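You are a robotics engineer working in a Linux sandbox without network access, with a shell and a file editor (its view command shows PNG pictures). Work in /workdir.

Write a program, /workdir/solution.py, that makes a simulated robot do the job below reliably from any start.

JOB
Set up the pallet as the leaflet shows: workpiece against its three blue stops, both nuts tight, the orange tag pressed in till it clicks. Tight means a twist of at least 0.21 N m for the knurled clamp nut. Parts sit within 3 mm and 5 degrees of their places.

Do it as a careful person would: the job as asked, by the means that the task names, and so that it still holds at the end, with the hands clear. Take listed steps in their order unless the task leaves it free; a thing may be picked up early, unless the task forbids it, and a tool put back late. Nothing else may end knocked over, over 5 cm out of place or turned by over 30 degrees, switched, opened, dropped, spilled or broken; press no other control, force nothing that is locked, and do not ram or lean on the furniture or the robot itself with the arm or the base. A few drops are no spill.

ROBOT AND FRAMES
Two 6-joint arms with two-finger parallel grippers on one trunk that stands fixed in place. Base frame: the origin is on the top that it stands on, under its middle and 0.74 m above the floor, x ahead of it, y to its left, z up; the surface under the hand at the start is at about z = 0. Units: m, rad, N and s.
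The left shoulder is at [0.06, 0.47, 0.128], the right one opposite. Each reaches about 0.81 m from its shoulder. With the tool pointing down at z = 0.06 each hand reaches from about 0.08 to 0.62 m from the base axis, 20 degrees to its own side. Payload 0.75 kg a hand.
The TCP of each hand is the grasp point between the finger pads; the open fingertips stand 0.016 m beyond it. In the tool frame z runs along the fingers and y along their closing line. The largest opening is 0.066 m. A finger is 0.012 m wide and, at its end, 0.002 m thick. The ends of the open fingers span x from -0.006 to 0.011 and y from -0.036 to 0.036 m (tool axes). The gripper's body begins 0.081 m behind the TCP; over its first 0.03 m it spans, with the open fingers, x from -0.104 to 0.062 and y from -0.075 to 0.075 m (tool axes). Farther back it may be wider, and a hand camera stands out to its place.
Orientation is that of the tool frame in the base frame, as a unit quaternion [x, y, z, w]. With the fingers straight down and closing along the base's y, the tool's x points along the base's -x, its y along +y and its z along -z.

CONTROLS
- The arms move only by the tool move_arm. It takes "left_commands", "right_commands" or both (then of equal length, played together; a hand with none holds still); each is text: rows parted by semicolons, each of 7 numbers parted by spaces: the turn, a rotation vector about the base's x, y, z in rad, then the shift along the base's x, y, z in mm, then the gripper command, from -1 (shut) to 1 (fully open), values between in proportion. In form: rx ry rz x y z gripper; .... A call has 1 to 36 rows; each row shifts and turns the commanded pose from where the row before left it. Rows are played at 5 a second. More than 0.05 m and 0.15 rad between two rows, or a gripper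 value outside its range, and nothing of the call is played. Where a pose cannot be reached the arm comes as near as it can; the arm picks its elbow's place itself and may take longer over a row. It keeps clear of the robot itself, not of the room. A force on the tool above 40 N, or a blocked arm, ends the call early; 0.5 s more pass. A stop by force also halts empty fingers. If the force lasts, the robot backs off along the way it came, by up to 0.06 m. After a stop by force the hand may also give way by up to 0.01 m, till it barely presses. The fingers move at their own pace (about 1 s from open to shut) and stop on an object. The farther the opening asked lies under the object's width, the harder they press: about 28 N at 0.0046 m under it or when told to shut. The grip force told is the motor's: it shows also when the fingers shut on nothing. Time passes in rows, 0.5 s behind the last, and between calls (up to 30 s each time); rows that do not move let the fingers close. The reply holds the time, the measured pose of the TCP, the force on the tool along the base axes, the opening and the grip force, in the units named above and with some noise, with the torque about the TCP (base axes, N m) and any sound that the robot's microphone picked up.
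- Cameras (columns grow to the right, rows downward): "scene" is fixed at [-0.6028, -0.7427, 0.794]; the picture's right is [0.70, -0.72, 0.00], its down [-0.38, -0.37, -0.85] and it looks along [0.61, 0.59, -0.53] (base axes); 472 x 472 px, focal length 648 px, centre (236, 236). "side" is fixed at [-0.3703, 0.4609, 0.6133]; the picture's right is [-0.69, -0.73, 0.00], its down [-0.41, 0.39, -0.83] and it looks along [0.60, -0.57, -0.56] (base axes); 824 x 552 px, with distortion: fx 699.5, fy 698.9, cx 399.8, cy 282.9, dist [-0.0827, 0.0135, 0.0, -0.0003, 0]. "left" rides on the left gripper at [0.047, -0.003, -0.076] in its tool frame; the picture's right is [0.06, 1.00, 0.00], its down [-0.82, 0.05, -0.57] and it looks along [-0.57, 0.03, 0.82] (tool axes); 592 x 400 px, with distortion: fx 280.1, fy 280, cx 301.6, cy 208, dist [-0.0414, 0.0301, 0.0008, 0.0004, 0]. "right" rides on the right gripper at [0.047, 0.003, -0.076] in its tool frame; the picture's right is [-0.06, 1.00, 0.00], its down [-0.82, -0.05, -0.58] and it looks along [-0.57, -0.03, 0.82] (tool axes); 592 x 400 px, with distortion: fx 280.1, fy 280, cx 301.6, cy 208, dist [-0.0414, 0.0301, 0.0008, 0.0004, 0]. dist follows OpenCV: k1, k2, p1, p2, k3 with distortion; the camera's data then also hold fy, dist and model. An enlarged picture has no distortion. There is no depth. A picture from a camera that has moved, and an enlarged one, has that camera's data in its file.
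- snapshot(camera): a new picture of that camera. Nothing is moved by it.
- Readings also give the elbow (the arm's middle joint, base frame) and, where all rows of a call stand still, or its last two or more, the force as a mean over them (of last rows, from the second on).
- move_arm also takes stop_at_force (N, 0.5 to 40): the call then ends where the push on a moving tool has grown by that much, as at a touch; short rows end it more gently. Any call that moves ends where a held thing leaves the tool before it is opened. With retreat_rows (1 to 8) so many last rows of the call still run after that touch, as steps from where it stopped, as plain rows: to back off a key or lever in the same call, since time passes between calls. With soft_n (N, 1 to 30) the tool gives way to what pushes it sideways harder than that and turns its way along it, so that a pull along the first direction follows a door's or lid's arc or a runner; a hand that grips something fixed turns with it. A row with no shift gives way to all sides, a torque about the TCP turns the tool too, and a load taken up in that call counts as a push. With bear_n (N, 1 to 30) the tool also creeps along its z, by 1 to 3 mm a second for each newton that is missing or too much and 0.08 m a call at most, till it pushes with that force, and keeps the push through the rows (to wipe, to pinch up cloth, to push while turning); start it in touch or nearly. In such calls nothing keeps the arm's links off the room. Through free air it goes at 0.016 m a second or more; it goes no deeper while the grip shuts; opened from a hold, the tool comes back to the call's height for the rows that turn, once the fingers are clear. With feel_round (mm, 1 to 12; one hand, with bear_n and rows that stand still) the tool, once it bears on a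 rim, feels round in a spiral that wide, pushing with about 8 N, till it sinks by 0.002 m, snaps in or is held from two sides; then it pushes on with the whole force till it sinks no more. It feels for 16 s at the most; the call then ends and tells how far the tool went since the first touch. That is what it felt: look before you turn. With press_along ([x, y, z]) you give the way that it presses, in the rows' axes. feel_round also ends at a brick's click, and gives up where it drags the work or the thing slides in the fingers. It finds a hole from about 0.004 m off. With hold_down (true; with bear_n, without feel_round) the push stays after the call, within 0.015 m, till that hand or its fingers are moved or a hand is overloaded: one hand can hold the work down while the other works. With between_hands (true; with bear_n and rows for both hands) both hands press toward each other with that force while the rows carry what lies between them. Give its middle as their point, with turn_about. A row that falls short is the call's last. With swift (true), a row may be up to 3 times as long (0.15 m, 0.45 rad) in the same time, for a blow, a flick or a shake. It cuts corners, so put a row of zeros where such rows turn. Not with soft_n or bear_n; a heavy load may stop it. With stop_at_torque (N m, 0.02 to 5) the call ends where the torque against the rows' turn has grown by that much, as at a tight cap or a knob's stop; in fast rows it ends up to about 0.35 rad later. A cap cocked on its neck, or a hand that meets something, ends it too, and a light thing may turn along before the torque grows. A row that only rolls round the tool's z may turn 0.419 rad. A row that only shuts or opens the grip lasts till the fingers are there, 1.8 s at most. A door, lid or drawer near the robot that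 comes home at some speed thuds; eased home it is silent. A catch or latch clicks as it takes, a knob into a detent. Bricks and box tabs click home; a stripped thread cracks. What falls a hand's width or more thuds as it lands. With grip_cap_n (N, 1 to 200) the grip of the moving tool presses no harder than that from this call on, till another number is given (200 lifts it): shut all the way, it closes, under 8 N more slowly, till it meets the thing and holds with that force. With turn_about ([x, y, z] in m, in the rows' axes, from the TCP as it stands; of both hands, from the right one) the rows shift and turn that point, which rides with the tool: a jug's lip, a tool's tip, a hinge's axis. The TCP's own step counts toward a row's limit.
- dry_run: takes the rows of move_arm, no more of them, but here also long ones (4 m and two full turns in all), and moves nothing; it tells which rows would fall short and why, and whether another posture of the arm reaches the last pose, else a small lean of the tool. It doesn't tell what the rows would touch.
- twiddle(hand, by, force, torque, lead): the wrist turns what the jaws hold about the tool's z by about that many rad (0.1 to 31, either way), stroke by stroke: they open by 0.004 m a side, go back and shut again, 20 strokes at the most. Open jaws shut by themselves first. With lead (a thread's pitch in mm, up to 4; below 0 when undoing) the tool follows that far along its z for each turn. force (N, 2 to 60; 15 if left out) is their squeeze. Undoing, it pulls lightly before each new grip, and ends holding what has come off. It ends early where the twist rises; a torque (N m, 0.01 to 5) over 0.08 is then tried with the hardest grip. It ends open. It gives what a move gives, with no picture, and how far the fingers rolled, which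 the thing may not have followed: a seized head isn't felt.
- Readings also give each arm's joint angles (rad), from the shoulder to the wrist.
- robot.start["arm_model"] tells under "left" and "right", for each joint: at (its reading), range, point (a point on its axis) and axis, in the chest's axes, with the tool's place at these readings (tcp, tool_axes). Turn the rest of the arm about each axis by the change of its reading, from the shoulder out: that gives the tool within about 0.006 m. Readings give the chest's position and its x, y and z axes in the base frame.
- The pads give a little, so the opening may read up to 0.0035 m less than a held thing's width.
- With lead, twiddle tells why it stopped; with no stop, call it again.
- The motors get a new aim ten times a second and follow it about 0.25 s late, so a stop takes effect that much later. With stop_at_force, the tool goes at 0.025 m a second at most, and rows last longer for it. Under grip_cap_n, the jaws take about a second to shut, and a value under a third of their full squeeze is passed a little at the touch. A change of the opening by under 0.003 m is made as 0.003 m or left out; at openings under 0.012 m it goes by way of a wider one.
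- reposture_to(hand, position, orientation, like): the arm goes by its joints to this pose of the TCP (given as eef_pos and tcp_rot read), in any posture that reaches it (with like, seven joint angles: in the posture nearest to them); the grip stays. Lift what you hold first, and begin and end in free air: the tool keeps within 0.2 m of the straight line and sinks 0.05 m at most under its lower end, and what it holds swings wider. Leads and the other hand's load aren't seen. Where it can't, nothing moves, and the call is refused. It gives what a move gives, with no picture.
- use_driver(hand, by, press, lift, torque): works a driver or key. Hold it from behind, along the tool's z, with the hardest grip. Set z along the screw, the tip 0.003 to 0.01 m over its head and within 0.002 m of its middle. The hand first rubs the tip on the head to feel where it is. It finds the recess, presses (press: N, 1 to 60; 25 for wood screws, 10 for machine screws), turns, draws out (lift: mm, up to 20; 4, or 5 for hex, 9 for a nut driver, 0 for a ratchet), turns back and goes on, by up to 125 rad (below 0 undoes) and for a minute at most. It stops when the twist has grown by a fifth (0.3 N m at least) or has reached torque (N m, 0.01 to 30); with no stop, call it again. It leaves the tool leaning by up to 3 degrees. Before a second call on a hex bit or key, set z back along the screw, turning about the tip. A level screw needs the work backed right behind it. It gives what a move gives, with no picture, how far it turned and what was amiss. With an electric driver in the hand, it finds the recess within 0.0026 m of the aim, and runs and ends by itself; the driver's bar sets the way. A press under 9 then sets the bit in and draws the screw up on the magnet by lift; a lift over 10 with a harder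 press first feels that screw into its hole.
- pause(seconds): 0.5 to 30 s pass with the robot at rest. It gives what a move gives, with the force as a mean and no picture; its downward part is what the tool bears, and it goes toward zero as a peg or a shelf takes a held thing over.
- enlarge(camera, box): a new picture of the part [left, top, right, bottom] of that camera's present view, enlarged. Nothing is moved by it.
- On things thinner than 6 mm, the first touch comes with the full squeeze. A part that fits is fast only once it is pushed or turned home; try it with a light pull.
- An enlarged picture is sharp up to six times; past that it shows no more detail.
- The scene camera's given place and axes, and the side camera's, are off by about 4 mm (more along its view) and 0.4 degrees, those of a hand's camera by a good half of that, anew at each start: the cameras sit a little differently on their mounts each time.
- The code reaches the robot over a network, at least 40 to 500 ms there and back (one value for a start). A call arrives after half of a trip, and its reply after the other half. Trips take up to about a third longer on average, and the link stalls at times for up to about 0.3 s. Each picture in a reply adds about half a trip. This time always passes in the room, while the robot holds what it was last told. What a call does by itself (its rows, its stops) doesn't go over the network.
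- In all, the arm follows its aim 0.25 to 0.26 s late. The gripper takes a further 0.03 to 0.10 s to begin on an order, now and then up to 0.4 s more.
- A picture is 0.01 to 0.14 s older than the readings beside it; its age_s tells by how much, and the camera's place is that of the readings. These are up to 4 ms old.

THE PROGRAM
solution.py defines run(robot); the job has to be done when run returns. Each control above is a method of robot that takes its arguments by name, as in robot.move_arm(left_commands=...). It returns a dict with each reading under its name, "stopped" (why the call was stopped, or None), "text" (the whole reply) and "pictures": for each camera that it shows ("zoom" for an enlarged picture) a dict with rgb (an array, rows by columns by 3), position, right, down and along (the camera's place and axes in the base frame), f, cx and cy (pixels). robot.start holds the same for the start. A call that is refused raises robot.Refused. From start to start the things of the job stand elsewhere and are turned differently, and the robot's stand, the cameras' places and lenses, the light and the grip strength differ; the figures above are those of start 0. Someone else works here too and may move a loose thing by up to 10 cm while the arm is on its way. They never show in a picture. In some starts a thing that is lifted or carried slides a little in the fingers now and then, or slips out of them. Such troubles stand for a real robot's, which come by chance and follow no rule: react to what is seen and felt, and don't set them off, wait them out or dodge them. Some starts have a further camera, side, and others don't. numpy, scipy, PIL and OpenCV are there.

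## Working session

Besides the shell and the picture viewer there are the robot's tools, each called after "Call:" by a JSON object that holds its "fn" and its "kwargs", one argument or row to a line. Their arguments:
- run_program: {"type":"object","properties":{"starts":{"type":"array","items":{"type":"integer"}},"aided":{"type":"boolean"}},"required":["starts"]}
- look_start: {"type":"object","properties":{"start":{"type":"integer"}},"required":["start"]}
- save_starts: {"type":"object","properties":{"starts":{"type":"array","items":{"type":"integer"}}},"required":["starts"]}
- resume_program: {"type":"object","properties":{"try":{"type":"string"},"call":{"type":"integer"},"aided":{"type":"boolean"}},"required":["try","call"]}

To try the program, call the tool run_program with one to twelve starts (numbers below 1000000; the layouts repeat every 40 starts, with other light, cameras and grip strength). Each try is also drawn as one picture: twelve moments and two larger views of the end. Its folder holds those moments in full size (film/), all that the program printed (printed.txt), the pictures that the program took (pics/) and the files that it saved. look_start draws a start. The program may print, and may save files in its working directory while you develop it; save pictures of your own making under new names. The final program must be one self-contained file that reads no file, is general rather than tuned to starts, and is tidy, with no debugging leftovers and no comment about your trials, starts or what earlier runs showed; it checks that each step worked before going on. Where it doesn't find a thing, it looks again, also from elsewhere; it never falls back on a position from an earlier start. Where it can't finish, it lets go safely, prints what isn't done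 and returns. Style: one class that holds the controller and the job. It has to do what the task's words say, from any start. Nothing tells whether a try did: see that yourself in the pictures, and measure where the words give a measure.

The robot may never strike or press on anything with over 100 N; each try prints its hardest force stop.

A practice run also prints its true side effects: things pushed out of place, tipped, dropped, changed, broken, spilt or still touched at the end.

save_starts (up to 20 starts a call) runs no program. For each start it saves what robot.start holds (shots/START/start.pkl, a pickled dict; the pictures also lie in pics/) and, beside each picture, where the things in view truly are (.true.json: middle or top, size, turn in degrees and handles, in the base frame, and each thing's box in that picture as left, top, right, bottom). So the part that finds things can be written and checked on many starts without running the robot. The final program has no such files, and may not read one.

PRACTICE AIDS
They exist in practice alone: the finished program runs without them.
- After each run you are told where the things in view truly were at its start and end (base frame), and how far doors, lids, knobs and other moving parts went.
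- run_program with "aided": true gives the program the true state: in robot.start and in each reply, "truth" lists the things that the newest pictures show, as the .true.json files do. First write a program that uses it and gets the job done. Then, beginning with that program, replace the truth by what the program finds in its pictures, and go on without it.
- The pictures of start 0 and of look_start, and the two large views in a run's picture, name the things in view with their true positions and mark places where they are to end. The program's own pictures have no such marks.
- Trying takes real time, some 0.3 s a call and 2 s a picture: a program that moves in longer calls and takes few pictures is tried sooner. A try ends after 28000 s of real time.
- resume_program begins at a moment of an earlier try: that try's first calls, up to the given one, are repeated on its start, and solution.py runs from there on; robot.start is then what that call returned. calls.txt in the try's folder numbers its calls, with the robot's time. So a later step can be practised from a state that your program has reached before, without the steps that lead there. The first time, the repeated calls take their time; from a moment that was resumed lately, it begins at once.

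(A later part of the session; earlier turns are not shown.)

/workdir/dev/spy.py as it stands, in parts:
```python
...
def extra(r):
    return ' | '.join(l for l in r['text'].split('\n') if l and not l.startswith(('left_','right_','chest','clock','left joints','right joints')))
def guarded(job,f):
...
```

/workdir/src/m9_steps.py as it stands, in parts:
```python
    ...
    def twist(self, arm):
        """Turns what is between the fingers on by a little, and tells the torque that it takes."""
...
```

```bash
cd /workdir && cut -c1-230 runs/030_start9/trace.txt | grep -v " refit\| pallet \| hold \| found " | tail -130
```

```text
234 t371 CP done datum ball
234 t371 choice left 7.7 [[-0.17  0.04 -0.98] [ 3.75 -1.   17.99]] [[ -0.06   0.16  -0.98] [144.97 171.52  38.99]]
240 t382 grip left datum ball 16 14.7 23.0
242 t384 placing left 1.8 [[ 0.46 -0.86  0.23] [ 0.11 -0.2  -0.97]]
256 t405 peck datum ball [-0.58  0.41] [-1.73  2.28 -8.19] [-0.1, -4.8, 0.6]
258 t407 down [-1.87  1.34  1.12] 1.2952440090012571 [-0.6, -2.5, -0.4]
263 t411 misfit datum ball [-0.29  0.02 -0.   -0.41 -0.15  1.84]
263 t411 CP done datum ball
263 t411 choice left 3.3 [[ 0.33 -0.09 -0.94] [-0.5   0.13 35.26]] [[  0.07   0.33  -0.94] [235.98 175.    56.26]]
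266 t425 CP mishap the heel post is not where it was
268 t431 choice left 3.5 [[-0.24 -0.24 -0.94] [ 0.36  0.36 35.26]] [[ -0.29  -0.18  -0.94] [236.38 221.78  56.26]]
274 t442 grip left heel post 18 16.8 34.0
276 t444 placing left 1.5 [[-0.13  0.93 -0.34] [ 0.05 -0.34 -0.94]]
291 t463 peck heel post [-0.49 -0.07] [-0.26  3.47 -7.35] [0.2, -3.6, 2.9]
293 t465 down [0.21 2.08 1.4 ] 0.8541684146877673 [-2.2, 3.4, 1.9]
298 t469 misfit heel post [ 0.22 -0.45  0.    0.35  0.06  0.36]
298 t469 CP done heel post
312 t493 choice left 3.3 [[ 0.09  0.33 -0.94] [-0.13 -0.5  35.26]] [[  0.09   0.33  -0.94] [235.36 175.01  56.26]]
319 t504 grip left heel post 18 16.8 34.0
321 t506 placing left 1.5 [[ 0.03  0.94 -0.35] [-0.01 -0.35 -0.94]]
335 t527 peck heel post [-1.   0.5] [-0.16  0.97 -1.61] [0.7, -3.1, 6.8]
343 t536 peck heel post [ 0.11 -0.17] [ 0.21  3.47 -8.38] [0.0, -3.9, 2.3]
345 t538 down [0.78 1.42 1.02] 1.5242039213050866 [-0.8, 2.1, 2.0]
349 t541 misfit heel post [ 0.13  0.26 -0.   -0.32  0.1   0.34]
349 t541 CP done heel post
349 t541 choice right 3.2 [[-0.  0. -1.] [ 6.  0. 22.]] [[   0.     -0.     -1.  ] [ 221.95 -282.48   35.02]]
357 t556 grip right workpiece 58 57.8 66
359 t558 placing right 1.5 [[ 1.    0.06  0.  ] [ 0.   -0.   -1.  ]]
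377 t581 misfit workpiece [-0.01 -0.06 -0.26  0.65  1.15  0.51]
377 t581 CP done workpiece
377 t581 choice right 4.2 [[ 0.   0.  -1. ] [10.   0.  18.5]] [[  -0.      0.     -1.  ] [ 138.08 -245.69   31.5 ]]
385 t597 grip right strap 22 21.5 30.00676730778042
387 t599 placing right 0.7 [[ 0.07 -1.    0.  ] [ 0.   -0.   -1.  ]]
396 t611 peck strap [ 0.22 -0.46] [-0.34 -0.56 -6.55] [1.2, 2.6, 0.1]
398 t614 down [-0.31 -0.47  0.28] 0.0653884327347147 [0.5, 1.0, 3.5]
402 t617 misfit strap [ 0.01 -0.   -0.   -0.55 -0.19 -0.14]
402 t617 CP done strap
402 t617 choice right 4.8 [[ 0.   0.  -1. ] [18.   0.  18.5]] [[  -0.      0.     -1.  ] [ 141.31 -286.34   31.5 ]]
408 t628 grip right strap 22 21.5 30.008312459533485
410 t630 placing right 1.2 [[ 0.05 -1.   -0.  ] [-0.    0.   -1.  ]]
419 t642 peck strap [-0.2   0.48] [-0.19 -0.71 -6.26] [0.8, 3.0, 0.4]
421 t644 down [-0.31 -0.29  0.62] 0.3445533694823773 [0.5, -0.2, 3.4]
425 t648 misfit strap [-0.03 -0.    0.17 -0.27  0.15  0.34]
425 t648 CP done strap
425 t648 choice right 3.5 [[ 0.    0.   -1.  ] [ 1.    1.73 12.5 ]] [[  -0.      0.     -1.  ] [  63.64 -202.69   33.5 ]]
431 t658 grip right washer 26 23.0 38.004957698439966
433 t660 placing right 1.2 [[ 0.05 -1.   -0.01] [ 0.    0.01 -1.  ]]
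442 t671 peck washer [ 0.26 -0.43] [-0.45 -1.23 -6.19] [1.1, 2.6, 1.1]
444 t673 down [ 0.41 -0.89  5.97] 1.431225690965151 [-0.2, -0.4, 0.8]
448 t676 misfit washer [-0.44 -0.06 -0.    0.04 -0.4   0.73]
448 t676 CP done washer
448 t676 choice right 4.0 [[ 0.    0.   -1.  ] [ 0.52  1.93 12.5 ]] [[   0.      0.     -1.  ] [  49.31 -305.72   33.5 ]]
454 t686 grip right washer 26 24.8 38.00632315936688
456 t688 placing right 1.2 [[-0.03 -1.   -0.  ] [ 0.    0.   -1.  ]]
465 t699 peck washer [-0.1   0.06] [-0.6  -1.05 -6.3 ] [1.7, 3.2, 2.2]
467 t700 down [-0.45  0.01  6.22] 1.02410164948047 [0.5, -0.1, 1.7]
471 t704 misfit washer [-0.64 -0.14  0.   -0.21  0.42  0.74]
471 t704 CP done washer
471 t704 choice right 2.5 [[-0.    0.   -1.  ] [-1.73  1.   22.  ]] [[  -0.      0.     -1.  ] [ 167.69 -199.85   35.  ]]
477 t716 grip right nut 30 27.799999999999997 45.00407636776375
479 t718 placing right 0.6 [[ 0.92  0.4   0.01] [ 0.    0.01 -1.  ]]
488 t734 peck nut [0.4  0.22] [-0.58 -0.09 -6.45] [0.5, 2.3, 6.0]
490 t736 down [-0.55 -0.18  8.82] 0.567272814480019 [0.2, 3.4, 0.1]
494 t739 misfit nut [-0.05  0.17 -0.01 -0.11 -0.13  8.97]
497 t747 misfit nut [-0.3   0.43 -0.01  0.4   0.08  8.54]
504 t816 !! fingers rolled: 14.992 | strokes: 6
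504 t816 twiddle None [209.7  -94.64  98.97] 42.5
507 t817 misfit nut [ 0.26  0.35 -0.01  0.11  0.64  5.03]
513 t886 !! fingers rolled: 14.992 | strokes: 7
513 t886 twiddle None [209.17 -95.67  93.62] 43.0
516 t888 misfit nut [-0.48 -0.4  -0.01 -0.1   0.24  1.75]
520 t942 !! fingers rolled: 10.088 | strokes: 6 | stopped: the twist at the wrist rose to the torque asked for
520 t942 twiddle the twist at the wrist rose to the torque asked for [211.26 -91.55  94.32] 43.2
523 t944 misfit nut [ 0.98 -1.17 -0.    0.11  0.34 -0.55]
528 t952 twist 0.3 27.5
530 t973 !! fingers rolled: 1.344 | strokes: 2 | stopped: the grip shut on nothing
530 t973 twiddle the grip shut on nothing [194.63 -79.72 101.  ] 0.0
533 t975 misfit nut [-0.41 -0.66 -0.    0.28 -0.26  0.17]
540 t985 twist 0.15 28.0
542 t1020 !! fingers rolled: 2.793 | strokes: 3 | stopped: the twist at the wrist rose to the torque asked for
542 t1020 twiddle the twist at the wrist rose to the torque asked for [208.36 -95.07  91.97] 65.5
545 t1022 misfit nut [ 0.61  0.5   0.    0.33  0.36 -0.43]
550 t1029 twist 0.33 27.799999999999997
552 t1032 CP done nut
552 t1032 choice right 3.1 [[-0.04 -0.17 -0.98] [ 0.96  3.58 21.5 ]] [[  -0.06   -0.16   -0.98] [ 112.66 -313.59   34.5 ]]
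558 t1041 grip right nut 30 28.0 43.936233099378086
560 t1043 placing right 0.7 [[ 0.78  0.62  0.14] [ 0.11  0.08 -0.99]]
569 t1057 peck nut [-0.48 -0.05] [-0.91 -0.45 -6.34] [2.9, 1.7, 4.5]
571 t1058 down [-0.69 -0.34  8.68] 1.4885347401072568 [0.5, 1.6, 1.1]
575 t1062 misfit nut [ 0.41 -0.12 -0.01  0.22 -0.17  7.96]
578 t1070 misfit nut [-0.28  0.29 -0.01  0.29 -0.01  8.16]
582 t1136 !! fingers rolled: 14.992 | strokes: 6
582 t1136 twiddle None [150.34 -98.61  99.45] 43.5
585 t1138 misfit nut [-0.12 -0.27  0.    0.47  0.1   4.39]
590 t1205 !! fingers rolled: 14.992 | strokes: 7
590 t1205 twiddle None [151.71 -99.47  91.02] 43.2
593 t1207 misfit nut [-0.79 -0.3   0.    0.41  0.74  1.78]
599 t1292 !! fingers rolled: 9.355 | strokes: 8 | stopped: the twist at the wrist rose to the torque asked for
599 t1292 twiddle the twist at the wrist rose to the torque asked for [151.77 -93.82  91.26] 66.0
602 t1294 misfit nut [-0.53 -0.63  0.01  0.31  0.37 -0.93]
608 t1303 twist 0.02 27.5
610 t1322 !! fingers rolled: 1.065 | strokes: 3 | stopped: the twist at the wrist rose to the torque asked for
610 t1322 twiddle the twist at the wrist rose to the torque asked for [139.83 -95.23 101.07] 43.2
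613 t1324 misfit nut [ 0.1  -0.16  0.01  0.08  0.14 -0.19]
620 t1334 twist 0.22 27.2
622 t1376 !! fingers rolled: 3.054 | strokes: 4 | stopped: the twist at the wrist rose to the torque asked for
622 t1376 twiddle the twist at the wrist rose to the torque asked for [ 132.48 -114.53   92.16] 43.0
625 t1378 misfit nut [ 0.05 -0.69  0.01  0.55  0.42 -0.35]
632 t1389 twist 0.35 27.799999999999997
634 t1392 CP done nut
643 t1414 choice right 6.6 [[ 0.64 -0.   -0.77] [-8.92  0.   15.52]] [[  0.     0.37  -0.93] [235.57  82.33  24.86]]
650 t1429 grip right tag 20 18.5 36.0
652 t1431 placing right 3.4 [[-0.3   0.71  0.64] [-0.25  0.59 -0.77]]
661 t1446 peck tag [ 0.11 -0.38] [-0.62 -1.81 -3.05] [0.7, 7.0, 8.4]
669 t1456 peck tag [0.42 0.04] [-0.39 -3.99 -5.66] [0.7, 2.2, 11.2]
671 t1457 down [1.35 0.37 6.17] 7.727166815538906 [-0.1, 0.2, 4.3]
671 t1457 CP mishap the tag won't go in
674 t1461 placing right 3.3 [[-0.34  0.78  0.52] [-0.2   0.49 -0.85]]
685 t1474 peck tag [-0.4  -0.17] [-0.69 -0.55 -4.78] [1.1, 8.7, 3.5]
687 t1476 down [ 0.54 -0.02  5.3 ] 0.7321563248539591 [-0.5, -1.4, 2.1]
691 t1480 misfit tag [-0.63  0.13 -0.    0.13 -0.15  2.66]
694 t1482 misfit tag [-0.33  0.36 -0.   -0.03 -0.06  1.33]
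699 t1490 !! heard: snap
699 t1490 press 8 [-0.56 -0.6  -0.65] [0.2, 0.4, 12.1] heard: snap
700 t1492 press 14 [-0.57 -0.6  -0.75] [-1.1, 0.5, 17.1] 
701 t1493 press 20 [-0.6  -0.59 -0.88] [0.0, 1.4, 21.4] 
702 t1495 press 26 [-0.61 -0.49 -0.99] [-0.7, 0.9, 29.3] 
703 t1497 press 32 [-0.63 -0.49 -1.11] [-0.1, 2.6, 34.0] 
707 t1500 misfit tag [-0.24  0.38 -0.   -0.04 -0.13 -0.09]
707 t1500 CP done tag
```

View /workdir/runs/030_start9/film.png

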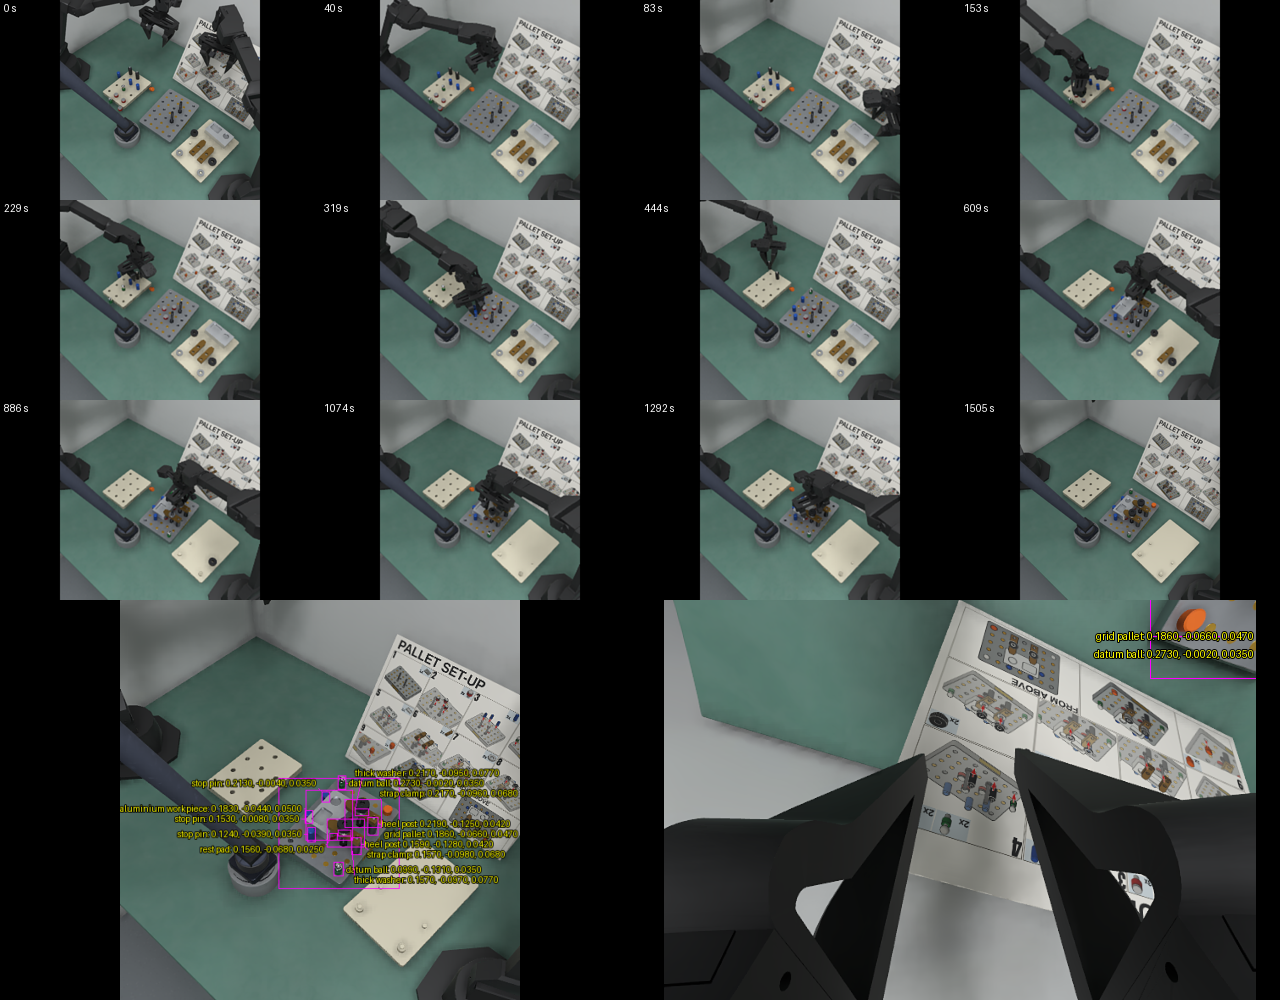

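```bash
cd /workdir
cut -c1-200 runs/030_start9/trace.txt | grep -v " refit\| pallet \| hold " | head -75; ls -la --time-style=full-iso runs/030_start9/cp*.pkl | awk '{print $7,$9}' | sort | sed 's/\.[0-9]* runs.030_start9.cp/ /' | tr '\n' ';'; ls runs/030_start9/pics | wc -l
```

```text
50 t87 found strap [ 127.16 -244.37   19.  ] [ 0. -0.  1.] 0.77 0.89
50 t87 found strap [ 122.44 -284.06   19.01] [ 0. -0.  1.] 0.83 0.88
50 t87 found stop pin [190.11 129.25  37.  ] [ 0. -0.  1.] 0.88 0.57
50 t87 found stop pin [189.93 175.37  37.  ] [ 0. -0.  1.] 0.9 0.54
50 t87 found stop pin [191.33 255.56  28.  ] [0. 0. 1.] 0.77 0.76
50 t87 found rest pad [ 61.98 114.37  17.5 ] [ 0. -0.  1.] 0.7 0.71
50 t87 found rest pad [ 97.99 129.24  26.5 ] [-0. -0.  1.] 0.87 0.74
50 t87 found rest pad [ 97.83 175.21  26.5 ] [ 0. -0.  1.] 0.92 0.72
50 t87 found datum ball [ 62.02 174.09  18.  ] [-0. -0.  1.] 0.81 0.64
50 t87 found datum ball [143.72 175.19  27.  ] [-0. -0.  1.] 0.89 0.3
50 t87 found tag [235.6   85.35  14.68] [ 0.03 -0.81  0.59] 0.85 0.94
50 t87 found heel post [236.09 175.5   40.  ] [0. 0. 1.] 0.91 0.43
50 t87 found nut [ 166.05 -198.7    25.  ] [ 0. -0.  1.] 0.69 0.48
50 t87 found heel post [235.94 221.51  40.  ] [-0. -0.  1.] 0.86 0.5
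50 t87 found nut [ 111.32 -317.04   25.  ] [ 0. -0.  1.] 0.72 0.42
50 t87 found washer [  62.29 -204.17   25.75] [ 0. -0.  1.] 0.73 0.94
50 t87 found workpiece [ 222.61 -276.52   36.52] [-0.  0.  1.] 0.8 1.0
50 t87 found washer [  49.72 -307.68   25.75] [-0. -0.  1.] 0.66 0.83
50 t87 leaflet [350.35 -91.  ] -3.1401896337064708 [5, 10] 18
50 t87 CP survey
50 t87 choice left 4.5 [[ 0.    0.   -1.  ] [ 1.    1.73 18.5 ]] [[ -0.     0.    -1.  ] [ 63.94 114.79  30.5 ]]
59 t123 grip left rest pad 20 18.5 36.0
61 t125 placing left 2.6 [[ 0.8  -0.6   0.  ] [-0.   -0.01 -1.  ]]
70 t141 peck rest pad [0.41 0.19] [ 0.2   0.48 -7.05] [0.7, -4.7, 2.6]
72 t142 down [ 0.46  0.36 -0.05] 1.9387615736059727 [-0.4, 0.2, 5.3]
76 t146 misfit rest pad [-1.43 -1.74  0.    0.22  0.12 -0.15]
76 t146 CP done rest pad
76 t146 choice left 5.9 [[-0.    0.   -1.  ] [-1.73  1.   18.5 ]] [[  0.     0.    -1.  ] [ 99.26 127.69  39.5 ]]
82 t158 grip left rest pad 20 18.2 28.004417593197353
84 t160 placing left 2.1 [[-0.29 -0.96  0.01] [-0.   -0.01 -1.  ]]
95 t176 peck rest pad [-0.26 -0.02] [-0.04  0.38 -8.9 ] [0.3, -5.1, 1.6]
97 t178 down [ 0.19 -0.5   1.74] 0.6894761447767309 [0.0, -2.0, -0.5]
101 t181 misfit rest pad [ 0.25  0.16 -0.   -0.26 -0.33  0.79]
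101 t181 CP done rest pad
101 t181 choice left 6.2 [[ 0.   -0.   -1.  ] [ 1.93 -0.52 18.5 ]] [[ -0.     0.    -1.  ] [ 98.32 173.27  39.5 ]]
107 t192 grip left rest pad 20 18.5 28.00662793189649
109 t194 placing left 1.8 [[-0.2  -0.98  0.01] [-0.   -0.01 -1.  ]]
123 t215 peck rest pad [-0.9   0.64] [-0.06  0.57 -6.2 ] [0.3, -5.0, 2.2]
125 t216 down [-0.2   0.46  0.25] 0.8334212328918662 [0.7, -2.3, 3.5]
129 t220 misfit rest pad [-0.41  0.09  0.   -0.11  0.16  0.62]
129 t220 CP done rest pad
129 t220 choice left 1.9 [[-0.   -0.   -1.  ] [-0.52 -1.93 29.  ]] [[ -0.     0.    -1.  ] [189.65 127.31  50.  ]]
135 t235 grip left stop pin 16 14.7 32.0
137 t237 placing left 0.6 [[-0.38 -0.93  0.  ] [-0.   -0.   -1.  ]]
149 t255 peck stop pin [-0.3   0.32] [-0.42  0.89 -7.59] [0.7, -3.3, -0.1]
151 t256 down [-0.18  0.45  0.91] 0.6642816078360001 [-1.6, 0.7, 0.5]
155 t260 misfit stop pin [ 0.25 -0.01  0.   -0.37  0.09  0.56]
155 t260 CP done stop pin
155 t260 choice left 2.0 [[-0. -0. -1.] [-0. -2. 29.]] [[ -0.     0.    -1.  ] [189.82 173.37  50.  ]]
161 t273 grip left stop pin 16 14.5 32.0
163 t275 placing left 0.6 [[-0.29 -0.96  0.01] [ 0.   -0.01 -1.  ]]
173 t290 peck stop pin [-0.17 -0.55] [-0.33  1.05 -6.86] [1.0, -5.1, 1.1]
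175 t292 down [-0.12  0.83  0.13] 1.4578482419806507 [1.4, -0.6, 1.3]
179 t295 misfit stop pin [ 0.53 -0.54 -0.   -0.29  0.13  0.79]
179 t295 CP done stop pin
179 t295 choice left 2.9 [[-0.04  0.17 -0.98] [ 0.82 -3.08 28.55]] [[ -0.04   0.17  -0.98] [192.05 252.46  40.55]]
186 t310 grip left stop pin 16 14.5 32.0
188 t311 placing left 0.8 [[-0.36 -0.91  0.19] [-0.07 -0.17 -0.98]]
200 t329 peck stop pin [0.21 0.17] [ 0.49  1.36 -6.38] [-0.6, -4.2, 2.0]
202 t331 down [0.66 0.83 1.22] 2.6821882813983806 [-0.5, 2.1, 2.2]
208 t336 misfit stop pin [-0.19  0.2   0.   -0.5  -0.08  0.65]
208 t336 CP done stop pin
208 t336 choice left 4.8 [[ 0.   -0.   -1.  ] [ 1.   -1.73 18.5 ]] [[  0.     0.    -1.  ] [ 64.01 173.98  30.5 ]]
217 t350 grip left datum ball 16 14.7 29.775403314645075
219 t352 placing left 1.7 [[ 1.    0.06 -0.01] [-0.   -0.01 -1.  ]]
228 t367 peck datum ball [0.35 0.01] [ 0.25 -0.01 -7.54] [0.9, -3.4, 1.5]
230 t368 down [ 0.29 -0.03  0.46] 1.164781012736442 [-0.4, 0.9, 4.9]
234 t371 misfit datum ball [-0.1  -0.18 -0.    0.47  0.04  0.04]
234 t371 CP done datum ball
234 t371 choice left 7.7 [[-0.17  0.04 -0.98] [ 3.75 -1.   17.99]] [[ -0.06   0.16  -0.98] [144.97 171.52  38.99]]
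240 t382 grip left datum ball 16 14.7 23.0
242 t384 placing left 1.8 [[ 0.46 -0.86  0.23] [ 0.11 -0.2  -0.97]]
256 t405 peck datum ball [-0.58  0.41] [-1.73  2.28 -8.19] [-0.1, -4.8, 0.6]
258 t407 down [-1.87  1.34  1.12] 1.2952440090012571 [-0.6, -2.5, -0.4]
263 t411 misfit datum ball [-0.29  0.02 -0.   -0.41 -0.15  1.84]
20:03:01 50.pkl;20:04:28 76.pkl;20:05:30 101.pkl;20:06:37 129.pkl;20:07:46 155.pkl;20:08:51 179.pkl;20:10:03 208.pkl;20:11:06 234.pkl;20:12:21 263.pkl;20:12:39 266.pkl;20:13:59 298.pkl;20:16:00 349.pkl;20:17:11 377.pkl;20:18:14 402.pkl;20:19:10 425.pkl;20:20:04 448.pkl;20:20:57 471.pkl;20:33:21 552.pkl;20:45:36 634.pkl;20:47:24 671.pkl;20:49:03 707.pkl;544
```

```bash
cd /workdir && cut -c1-200 runs/030_start4/trace.txt | grep -v " pallet " | head -150
```

```text
50 t87 found strap [ 140.5  -250.53   19.01] [ 0. -0.  1.] 0.81 0.94
50 t87 found strap [ 134.65 -290.04   19.01] [0. 0. 1.] 0.91 0.93
50 t87 found stop pin [239.84  74.06   8.11] [ 0.35 -0.93  0.01] 0.92 0.88
50 t87 found stop pin [196.89 173.62  37.  ] [ 0. -0.  1.] 0.93 0.61
50 t87 found stop pin [196.74 219.83  37.  ] [ 0. -0.  1.] 0.95 0.72
50 t87 found rest pad [ 24.73 120.41   8.5 ] [ 0.  0. -1.] 0.85 0.7
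50 t87 found rest pad [104.85 173.19  26.5 ] [ 0. -0.  1.] 0.92 0.54
50 t87 found rest pad [104.55 219.08  26.5 ] [ 0. -0.  1.] 0.93 0.65
50 t87 found datum ball [150.85 173.27  27.  ] [-0. -0.  1.] 0.95 0.41
50 t87 found datum ball [150.73 219.39  27.  ] [ 0. -0.  1.] 0.87 0.37
50 t87 found tag [150.99 127.44  28.  ] [0. 0. 1.] 0.98 0.69
50 t87 found heel post [242.95 173.92  40.  ] [ 0. -0.  1.] 0.91 0.35
50 t87 found nut [ 181.82 -187.25   15.2 ] [0.08 0.84 0.54] 0.74 0.62
50 t87 found heel post [175.63 253.31  31.  ] [0. 0. 1.] 0.82 0.39
50 t87 found nut [ 122.59 -322.78   25.  ] [ 0. -0.  1.] 0.71 0.45
50 t87 found washer [  76.52 -208.63   25.75] [-0.  0.  1.] 0.78 0.89
50 t87 found workpiece [ 244.81 -264.86   36.5 ] [0. 0. 1.] 0.41 0.97
50 t87 found washer [  61.31 -311.74   25.75] [ 0. -0.  1.] 0.82 0.81
50 t87 leaflet [320.94  38.36] 1.6643199064982768 [7, 10] 18
50 t87 CP survey
50 t87 choice left 6.0 [[ 0.   0.  -1. ] [ 2.   0.  18.5]] [[ -0.     0.    -1.  ] [106.34 171.84  39.5 ]]
53 t116 refit rest pad 0.83 0.63 88 [ 0.   -0.02 -0.   -0.38 -0.15  0.06]
55 t118 refit rest pad 0.78 0.51 81 [-0.01 -0.02 -0.    0.13 -0.02  0.03]
58 t122 grip left rest pad 20 18.599999999999998 28.00662058461687
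60 t124 refit rest pad 0.98 0.46 37 [-0.24 -0.18 -0.   -0.3  -0.23 -0.7 ]
60 t124 hold [ 1.54 -0.37 17.3 ] [ 0.01  0.   -1.  ]
60 t124 placing left 4.2 [[-0.33 -0.94  0.01] [-0.   -0.01 -1.  ]]
62 t129 refit rest pad 0.95 0.74 37 [-0.11  0.06 -0.    0.09  0.28 -0.53]
62 t129 hold [ 1.24 -0.36 17.83] [ 0.01  0.   -1.  ]
75 t145 peck rest pad [-0.46 -0.5 ] [-0.02  0.52 -6.54] [0.2, -3.9, 1.2]
77 t147 refit rest pad 0.89 0.57 37 [-0.16 -0.06 -0.    0.    0.04 -0.17]
77 t147 hold [ 1.2  -0.35 17.99] [ 0.01  0.   -1.  ]
77 t147 down [ 0.05 -0.16  1.77] 0.4676518285973499 [-0.3, -0.7, 1.0]
81 t150 refit rest pad 0.86 0.71 86 [ 0.16 -0.13  0.   -0.01 -0.28  1.  ]
81 t150 misfit rest pad [ 0.13  0.16  0.    0.28 -0.01  1.  ]
81 t150 CP done rest pad
81 t150 choice left 7.5 [[-0.17  0.   -0.98] [ 3.97  0.   17.98]] [[ -0.04   0.17  -0.98] [105.56 215.25  38.98]]
83 t157 refit rest pad 0.87 0.53 89 [ 0.   -0.01 -0.01 -0.26  0.09  0.06]
85 t159 refit rest pad 0.78 0.2 91 [ 0.01  0.   -0.    0.13 -0.15  0.14]
88 t163 grip left rest pad 20 18.599999999999998 27.0
90 t165 refit rest pad 0.95 0.01 45 [ 2.39  0.94  0.   -0.38 -0.17 -0.56]
90 t165 hold [ 0.93 -0.41 18.22] [ 0.13  0.01 -0.99]
90 t165 placing left 3.1 [[ 0.93 -0.34  0.13] [ 0.12 -0.05 -0.99]]
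92 t171 refit rest pad 0.93 0.2 46 [ 0.04 -0.11 -0.   -0.07  0.03  0.02]
92 t171 hold [ 0.86 -0.41 18.19] [ 0.13  0.01 -0.99]
104 t186 peck rest pad [-0.89 -1.7 ] [-2.91 -0.87 -0.2 ] [-0.6, -12.2, 7.0]
106 t187 refit rest pad 0.93 0.16 45 [-0.1  -0.14 -0.   -0.09  0.01 -0.48]
106 t187 hold [ 0.71 -0.4  18.66] [ 0.12  0.01 -0.99]
121 t210 peck rest pad [-4.57 -4.47] [-1.86 -2.26  1.45] [-8.7, -26.0, 11.3]
123 t211 refit rest pad 0.92 0.14 45 [-0.   -0.15  0.   -0.08  0.01 -0.31]
123 t211 hold [ 0.6  -0.39 18.96] [ 0.12  0.01 -0.99]
126 t214 !! stops so far: 1, the hardest at 40 N | stopped in row 2 (left hand): the force on the tool passed its limit at 40 N (the readings are from after the stop); the commanded pose is now the me
126 t214 CP mishap the left arm stopped: stopped in row 2 (left hand): the force on the tool passed its limit at 40 N (the readings are from after the stop); the commanded pose is now the measured one
127 t216 !! stops so far: 1, the hardest at 40 N
128 t218 !! stops so far: 1, the hardest at 40 N
129 t218 refit rest pad 0.89 0.2 46 [ 0.24  0.37 -0.01  0.19 -0.05  1.02]
129 t218 hold [ 0.92 -0.38 17.97] [ 0.13  0.01 -0.99]
129 t218 placing left 3.7 [[ 0.93 -0.34  0.13] [ 0.12 -0.05 -0.99]]
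130 t220 !! stops so far: 1, the hardest at 40 N
131 t220 refit rest pad 0.96 0.19 45 [-0.12  0.01 -0.   -0.03  0.02 -0.22]
131 t220 hold [ 0.85 -0.4  18.19] [ 0.13  0.01 -0.99]
133 t223 !! stops so far: 1, the hardest at 40 N
135 t225 !! stops so far: 1, the hardest at 40 N
136 t226 !! stops so far: 1, the hardest at 40 N
137 t227 !! stops so far: 1, the hardest at 40 N
139 t229 !! stops so far: 1, the hardest at 40 N
140 t230 !! stops so far: 1, the hardest at 40 N
141 t232 !! stops so far: 1, the hardest at 40 N
142 t233 !! stops so far: 1, the hardest at 40 N
143 t234 !! stops so far: 1, the hardest at 40 N
144 t236 !! stops so far: 1, the hardest at 40 N
145 t238 !! stops so far: 1, the hardest at 40 N
145 t238 peck rest pad [-6.92 -0.97] [-7.13 -0.21 -0.04] [-1.8, -9.6, 16.2]
146 t240 !! stops so far: 1, the hardest at 40 N
147 t240 refit rest pad 0.98 0.19 44 [-0.17 -0.52  0.   -0.12  0.03 -0.84]
147 t240 hold [ 0.61 -0.4  19.  ] [ 0.12  0.01 -0.99]
149 t242 !! stops so far: 1, the hardest at 40 N
150 t244 !! stops so far: 1, the hardest at 40 N
151 t246 !! stops so far: 1, the hardest at 40 N
152 t247 !! stops so far: 1, the hardest at 40 N
153 t249 !! stops so far: 1, the hardest at 40 N
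154 t251 !! stops so far: 1, the hardest at 40 N
156 t253 !! stops so far: 1, the hardest at 40 N
157 t254 !! stops so far: 1, the hardest at 40 N
158 t256 !! stops so far: 1, the hardest at 40 N
159 t258 !! stops so far: 1, the hardest at 40 N
160 t260 !! stops so far: 1, the hardest at 40 N
161 t261 !! stops so far: 2, the hardest at 40 N | stopped in row 5 (left hand): the force on the tool passed its limit at 40 N (the readings are from after the stop); the commanded pose is now the me
161 t261 CP mishap the left arm stopped: stopped in row 5 (left hand): the force on the tool passed its limit at 40 N (the readings are from after the stop); the commanded pose is now the measured one
162 t263 !! stops so far: 2, the hardest at 40 N
163 t265 !! stops so far: 2, the hardest at 40 N
164 t265 refit rest pad 0.98 0.2 46 [ 0.18  0.41 -0.05  0.12  0.03  0.76]
164 t265 hold [ 0.81 -0.4  18.26] [ 0.13  0.01 -0.99]
164 t265 placing left 3.1 [[ 0.93 -0.34  0.13] [ 0.12 -0.05 -0.99]]
165 t267 !! stops so far: 2, the hardest at 40 N
166 t267 refit rest pad 0.98 0.2 46 [ 0.01  0.06 -0.    0.   -0.    0.05]
166 t267 hold [ 0.82 -0.4  18.22] [ 0.13  0.01 -0.99]
168 t269 !! stops so far: 2, the hardest at 40 N
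170 t272 !! stops so far: 2, the hardest at 40 N
171 t273 !! stops so far: 2, the hardest at 40 N
172 t274 !! stops so far: 2, the hardest at 40 N
173 t275 !! stops so far: 2, the hardest at 40 N
174 t277 !! stops so far: 2, the hardest at 40 N
175 t278 !! stops so far: 2, the hardest at 40 N
177 t280 !! stops so far: 2, the hardest at 40 N
178 t281 !! stops so far: 2, the hardest at 40 N
179 t282 !! stops so far: 2, the hardest at 40 N
180 t283 !! stops so far: 2, the hardest at 40 N
181 t285 !! stops so far: 2, the hardest at 40 N
182 t287 !! stops so far: 2, the hardest at 40 N
183 t290 !! stops so far: 2, the hardest at 40 N
183 t290 peck rest pad [ 1.76 -3.39] [-8.45 -0.21 -0.31] [3.1, -9.9, 17.2]
184 t291 !! stops so far: 2, the hardest at 40 N
185 t291 refit rest pad 0.9 0.17 42 [-1.01 -2.8   0.04  0.15 -0.1  -0.55]
185 t291 hold [ 0.92 -0.36 18.79] [ 0.08  0.01 -1.  ]
187 t294 !! stops so far: 2, the hardest at 40 N
188 t295 !! stops so far: 2, the hardest at 40 N
189 t297 !! stops so far: 2, the hardest at 40 N
190 t299 !! stops so far: 2, the hardest at 40 N
191 t300 !! stops so far: 2, the hardest at 40 N
192 t302 !! stops so far: 2, the hardest at 40 N
194 t304 !! stops so far: 2, the hardest at 40 N
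195 t306 !! stops so far: 2, the hardest at 40 N
196 t308 !! stops so far: 2, the hardest at 40 N
197 t309 !! stops so far: 2, the hardest at 40 N
198 t311 !! stops so far: 2, the hardest at 40 N
199 t312 !! stops so far: 2, the hardest at 40 N
200 t315 !! stops so far: 2, the hardest at 40 N
200 t315 peck rest pad [-4.42 -4.86] [-2.53 -3.45  1.36] [-12.4, -28.8, 12.1]
201 t317 !! stops so far: 2, the hardest at 40 N
202 t317 refit rest pad 0.92 0.18 42 [-0.01 -0.17  0.    0.05  0.01  0.11]
202 t317 hold [ 0.97 -0.39 18.68] [ 0.07  0.01 -1.  ]
204 t319 !! stops so far: 3, the hardest at 40 N | stopped in row 4 (left hand): the force on the tool passed its limit at 40 N (the readings are from after the stop); the commanded pose is now the me
204 t319 CP mishap the left arm stopped: stopped in row 4 (left hand): the force on the tool passed its limit at 40 N (the readings are from after the stop); the commanded pose is now the measured one
205 t321 !! stops so far: 3, the hardest at 40 N
206 t323 !! stops so far: 3, the hardest at 40 N
207 t323 refit rest pad 0.89 0.2 38 [ 0.04  0.06 -0.   -0.04  0.03 -0.14]
207 t323 hold [ 0.91 -0.4  18.81] [ 0.08  0.01 -1.  ]
207 t323 placing left 2.3 [[ 0.94 -0.34  0.08] [ 0.07 -0.03 -1.  ]]
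208 t325 !! stops so far: 3, the hardest at 40 N
209 t325 refit rest pad 0.92 0.2 38 [ 0.    0.03 -0.   -0.   -0.    0.02]
209 t325 hold [ 0.91 -0.4  18.79] [ 0.08  0.01 -1.  ]
211 t327 !! stops so far: 3, the hardest at 40 N
213 t329 !! stops so far: 3, the hardest at 40 N
215 t331 !! stops so far: 3, the hardest at 40 N
216 t332 !! stops so far: 3, the hardest at 40 N
217 t333 !! stops so far: 3, the hardest at 40 N
218 t335 !! stops so far: 3, the hardest at 40 N
219 t336 !! stops so far: 3, the hardest at 40 N
220 t337 !! stops so far: 3, the hardest at 40 N
```

```bash
cd /workdir && sed -i "s/if l and not l.startswith(('left_'/if l and not l.startswith(('stops so far','left_'/" dev/spy.py && cut -c1-200 runs/030_start4/trace.txt | grep -v " pallet \|stops so far: ., the hardest at 40 N$" | sed -n '75,160p'; ls runs/030_start4/film runs/030_start4/pics | head -30; grep -n "" runs/030_start4/calls.txt | sed -n '92,126p' | cut -c1-150
```

```text
204 t319 !! stops so far: 3, the hardest at 40 N | stopped in row 4 (left hand): the force on the tool passed its limit at 40 N (the readings are from after the stop); the commanded pose is now the me
204 t319 CP mishap the left arm stopped: stopped in row 4 (left hand): the force on the tool passed its limit at 40 N (the readings are from after the stop); the commanded pose is now the measured one
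207 t323 refit rest pad 0.89 0.2 38 [ 0.04  0.06 -0.   -0.04  0.03 -0.14]
207 t323 hold [ 0.91 -0.4  18.81] [ 0.08  0.01 -1.  ]
207 t323 placing left 2.3 [[ 0.94 -0.34  0.08] [ 0.07 -0.03 -1.  ]]
209 t325 refit rest pad 0.92 0.2 38 [ 0.    0.03 -0.   -0.   -0.    0.02]
209 t325 hold [ 0.91 -0.4  18.79] [ 0.08  0.01 -1.  ]
221 t339 peck rest pad [-0.55 -0.64] [-0.78 -0.38 -1.93] [0.1, -8.3, 7.9]
223 t341 refit rest pad 0.88 0.18 42 [-0.06 -0.06 -0.    0.01 -0.02  0.02]
223 t341 hold [ 0.93 -0.38 18.78] [ 0.07  0.01 -1.  ]
233 t353 peck rest pad [ 1.14 -0.29] [-0.49 -0.24 -2.2 ] [2.2, -5.2, 7.7]
235 t355 refit rest pad 0.87 0.19 42 [-0.03 -0.03 -0.    0.01 -0.    0.02]
235 t355 hold [ 0.94 -0.38 18.77] [ 0.07  0.01 -1.  ]
244 t366 peck rest pad [-0.44 -0.01] [-0.59  0.43 -4.35] [0.8, -5.4, 3.5]
246 t368 refit rest pad 0.54 0.17 39 [-0.05 -0.17  0.    0.03 -0.   -0.05]
246 t368 hold [ 0.96 -0.39 18.81] [ 0.07  0.01 -1.  ]
246 t368 down [-0.74  0.46  0.41] 0.777933011862332 [0.7, 0.5, 0.0]
250 t371 refit rest pad 0.72 0.52 91 [-0.36 -0.82  0.    0.22  0.09  0.43]
250 t371 misfit rest pad [ 0.82 -0.36  0.   -0.09  0.22  0.43]
250 t371 CP done rest pad
258 t408 found rest pad [ 25.07 120.24   8.5 ] [-0. -0. -1.] 0.82 0.75
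258 t408 choice left 13.1 [[ -0.15  -0.09   0.98] [  3.51   2.03 -18.97]] [[ -0.17   0.02  -0.98] [ 29.1  119.84  32.97]]
260 t431 refit rest pad 0.86 0.71 81 [ 0.    0.02  0.   -0.36 -0.15  0.11]
262 t433 refit rest pad 0.93 0.71 82 [0.   0.03 0.   0.09 0.17 0.21]
264 t436 grip left rest pad 10 8.6 26.0
266 t438 refit rest pad 0.9 0.35 38 [-0.41  0.21  0.01 -0.08 -0.45 -0.32]
266 t438 hold [ 0.46 -0.45 19.57] [-0.17 -0.01  0.98]
266 t438 handover 8.0 [196.23 -74.81 170.94] [[-0.    0.   -1.  ] [-1.    1.73 18.5 ]]
268 t445 refit rest pad 0.93 0.25 38 [ 0.81  0.47  0.25  0.79 -1.39  0.37]
268 t445 hold [-0.29 -0.35 21.03] [-0.16 -0.01  0.99]
270 t451 refit rest pad 0.93 0.56 91 [-0.85 -0.52 -0.03  0.43  0.07 -1.25]
272 t453 refit rest pad 0.97 0.44 80 [-0.14 -0.08 -0.1  -0.5   0.15  0.18]
276 t459 grip right rest pad 20 18.4 36.0
280 t467 refit rest pad 1.0 0.24 34 [-0.17 -0.16  0.6  -0.18  0.05  0.04]
280 t467 hold [ 0.95 -0.08 18.35] [ 0.01  0.   -1.  ]
280 t467 placing right 2.3 [[ 0.93  0.36  0.01] [ 0.01  0.   -1.  ]]
283 t479 refit rest pad 0.97 0.63 34 [ 0.06 -0.02 -0.   -0.31 -0.1  -0.49]
283 t479 hold [ 0.61 -0.09 18.83] [ 0.01  0.   -1.  ]
293 t491 peck rest pad [-0.6   0.33] [ 0.08 -0.15 -5.84] [0.2, 3.2, 1.3]
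295 t492 refit rest pad 0.48 0.71 35 [-0.42 -0.4  -0.    0.01 -0.2  -0.29]
295 t492 hold [ 0.55  0.1  19.12] [ 0.01 -0.01 -1.  ]
295 t492 down [-0.    0.36  0.59] 1.2236157330317068 [0.2, -1.0, 6.0]
301 t498 refit rest pad 0.57 0.67 85 [-0.03 -0.66 -0.01  0.08  0.08  0.29]
301 t498 misfit rest pad [ 0.66 -0.02 -0.   -0.09  0.08  0.29]
301 t498 CP done rest pad
301 t498 choice left 2.0 [[ 0.    0.   -1.  ] [ 1.73  1.   29.  ]] [[ -0.     0.    -1.  ] [198.88 173.43  50.  ]]
304 t510 refit stop pin 0.91 0.28 68 [ 0.01  0.03  0.   -0.33 -0.39  0.06]
306 t512 refit stop pin 0.92 0.43 72 [-0.   -0.05  0.   -0.11  0.27 -0.12]
308 t516 grip left stop pin 16 14.6 32.0
309 t517 !! stops so far: 3, the hardest at 40 N | stopped in row 5 (left hand): the held thing left the tool; the commanded pose is now the measured one
309 t517 CP mishap the left arm stopped: stopped in row 5 (left hand): the held thing left the tool; the commanded pose is now the measured one
310 t519 choice left 2.5 [[-0.04  0.17 -0.98] [ 0.82 -3.08 28.55]] [[ -0.04   0.17  -0.98] [197.55 216.75  49.55]]
312 t524 refit stop pin 0.91 0.77 60 [ 0.01 -0.    0.   -0.34 -0.05 -0.02]
314 t526 refit stop pin 0.93 0.77 63 [0.01 0.02 0.   0.15 0.13 0.  ]
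316 t529 grip left stop pin 16 14.6 32.0
318 t531 refit stop pin 1.0 0.34 32 [-0.24  0.01  0.   -0.29 -0.33 -0.62]
318 t531 hold [-1.68 -0.33 29.38] [ 0.18 -0.   -0.98]
318 t531 placing left 0.8 [[-0.25 -0.95  0.18] [-0.04 -0.17 -0.98]]
320 t537 refit stop pin 1.0 0.79 32 [-0.48 -0.09  0.   -0.04 -0.5  -0.72]
320 t537 hold [-1.32 -0.42 30.17] [ 0.17  0.   -0.99]
332 t551 peck stop pin [-0.08 -1.08] [ 0.17  1.27 -5.55] [0.8, -3.8, 1.0]
334 t553 refit stop pin 1.0 0.72 33 [-1.59  0.24 -0.   -0.12 -0.68  0.17]
334 t553 hold [-0.61 -0.49 30.13] [ 0.14  0.   -0.99]
334 t553 down [0.33 0.84 0.18] 2.0762785346308243 [-0.3, 2.0, 4.5]
338 t556 refit stop pin 0.98 0.84 60 [ 0.05  0.51 -0.    0.42  0.12 -0.47]
338 t556 misfit stop pin [-0.51  0.04 -0.   -0.12  0.41 -0.47]
338 t556 CP done stop pin
338 t556 CP mishap no way to take the stop pin
341 t566 CP mishap no way to take the stop pin
342 t569 CP mishap no way to take the stop pin
343 t571 CP mishap no way to take the stop pin
344 t574 CP mishap no way to take the stop pin
345 t577 CP mishap no way to take the stop pin
346 t580 CP mishap no way to take the stop pin
347 t583 CP mishap no way to take the stop pin
348 t586 CP mishap no way to take the stop pin
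349 t588 CP mishap no way to take the stop pin
runs/030_start4/film:
00_0s.png
01_23s.png
02_52s.png
03_70s.png
04_120s.png
05_157s.png
06_196s.png
07_242s.png
08_302s.png
09_355s.png
10_481s.png
11_591s.png

runs/030_start4/pics:
000_left.json
000_left.png
000_right.json
000_right.png
000_scene.json
000_scene.png
000_side.json
000_side.png
004_left.json
004_left.png
006_left.json
006_left.png
009_left.json
009_left.png
011_left.json
92:92 170.9 s enlarge
93:93 171.3 s snapshot
94:94 173.3 s move_arm
95:95 173.5 s snapshot
96:96 175.3 s move_arm
97:97 175.5 s snapshot
98:98 176.9 s move_arm
99:99 178.2 s move_arm
100:100 179.5 s move_arm
101:101 180.8 s move_arm
102:102 182.1 s move_arm
103:103 183.3 s move_arm
104:104 185.6 s move_arm
105:105 187.3 s move_arm
106:106 187.4 s enlarge
107:107 187.7 s snapshot
108:108 189.6 s move_arm
109:109 190.9 s move_arm
110:110 192.2 s move_arm
111:111 193.4 s move_arm
112:112 194.7 s move_arm
113:113 196.0 s move_arm
114:114 196.2 s snapshot
115:115 198.0 s move_arm
116:116 199.7 s move_arm
117:117 201.3 s move_arm
118:118 203.0 s move_arm
119:119 204.7 s move_arm
120:120 206.4 s move_arm
121:121 209.5 s move_arm
122:122 211.1 s move_arm
123:123 211.3 s enlarge
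124:124 211.6 s snapshot
125:125 213.5 s move_arm
126:126 214.5 s move_arm
```

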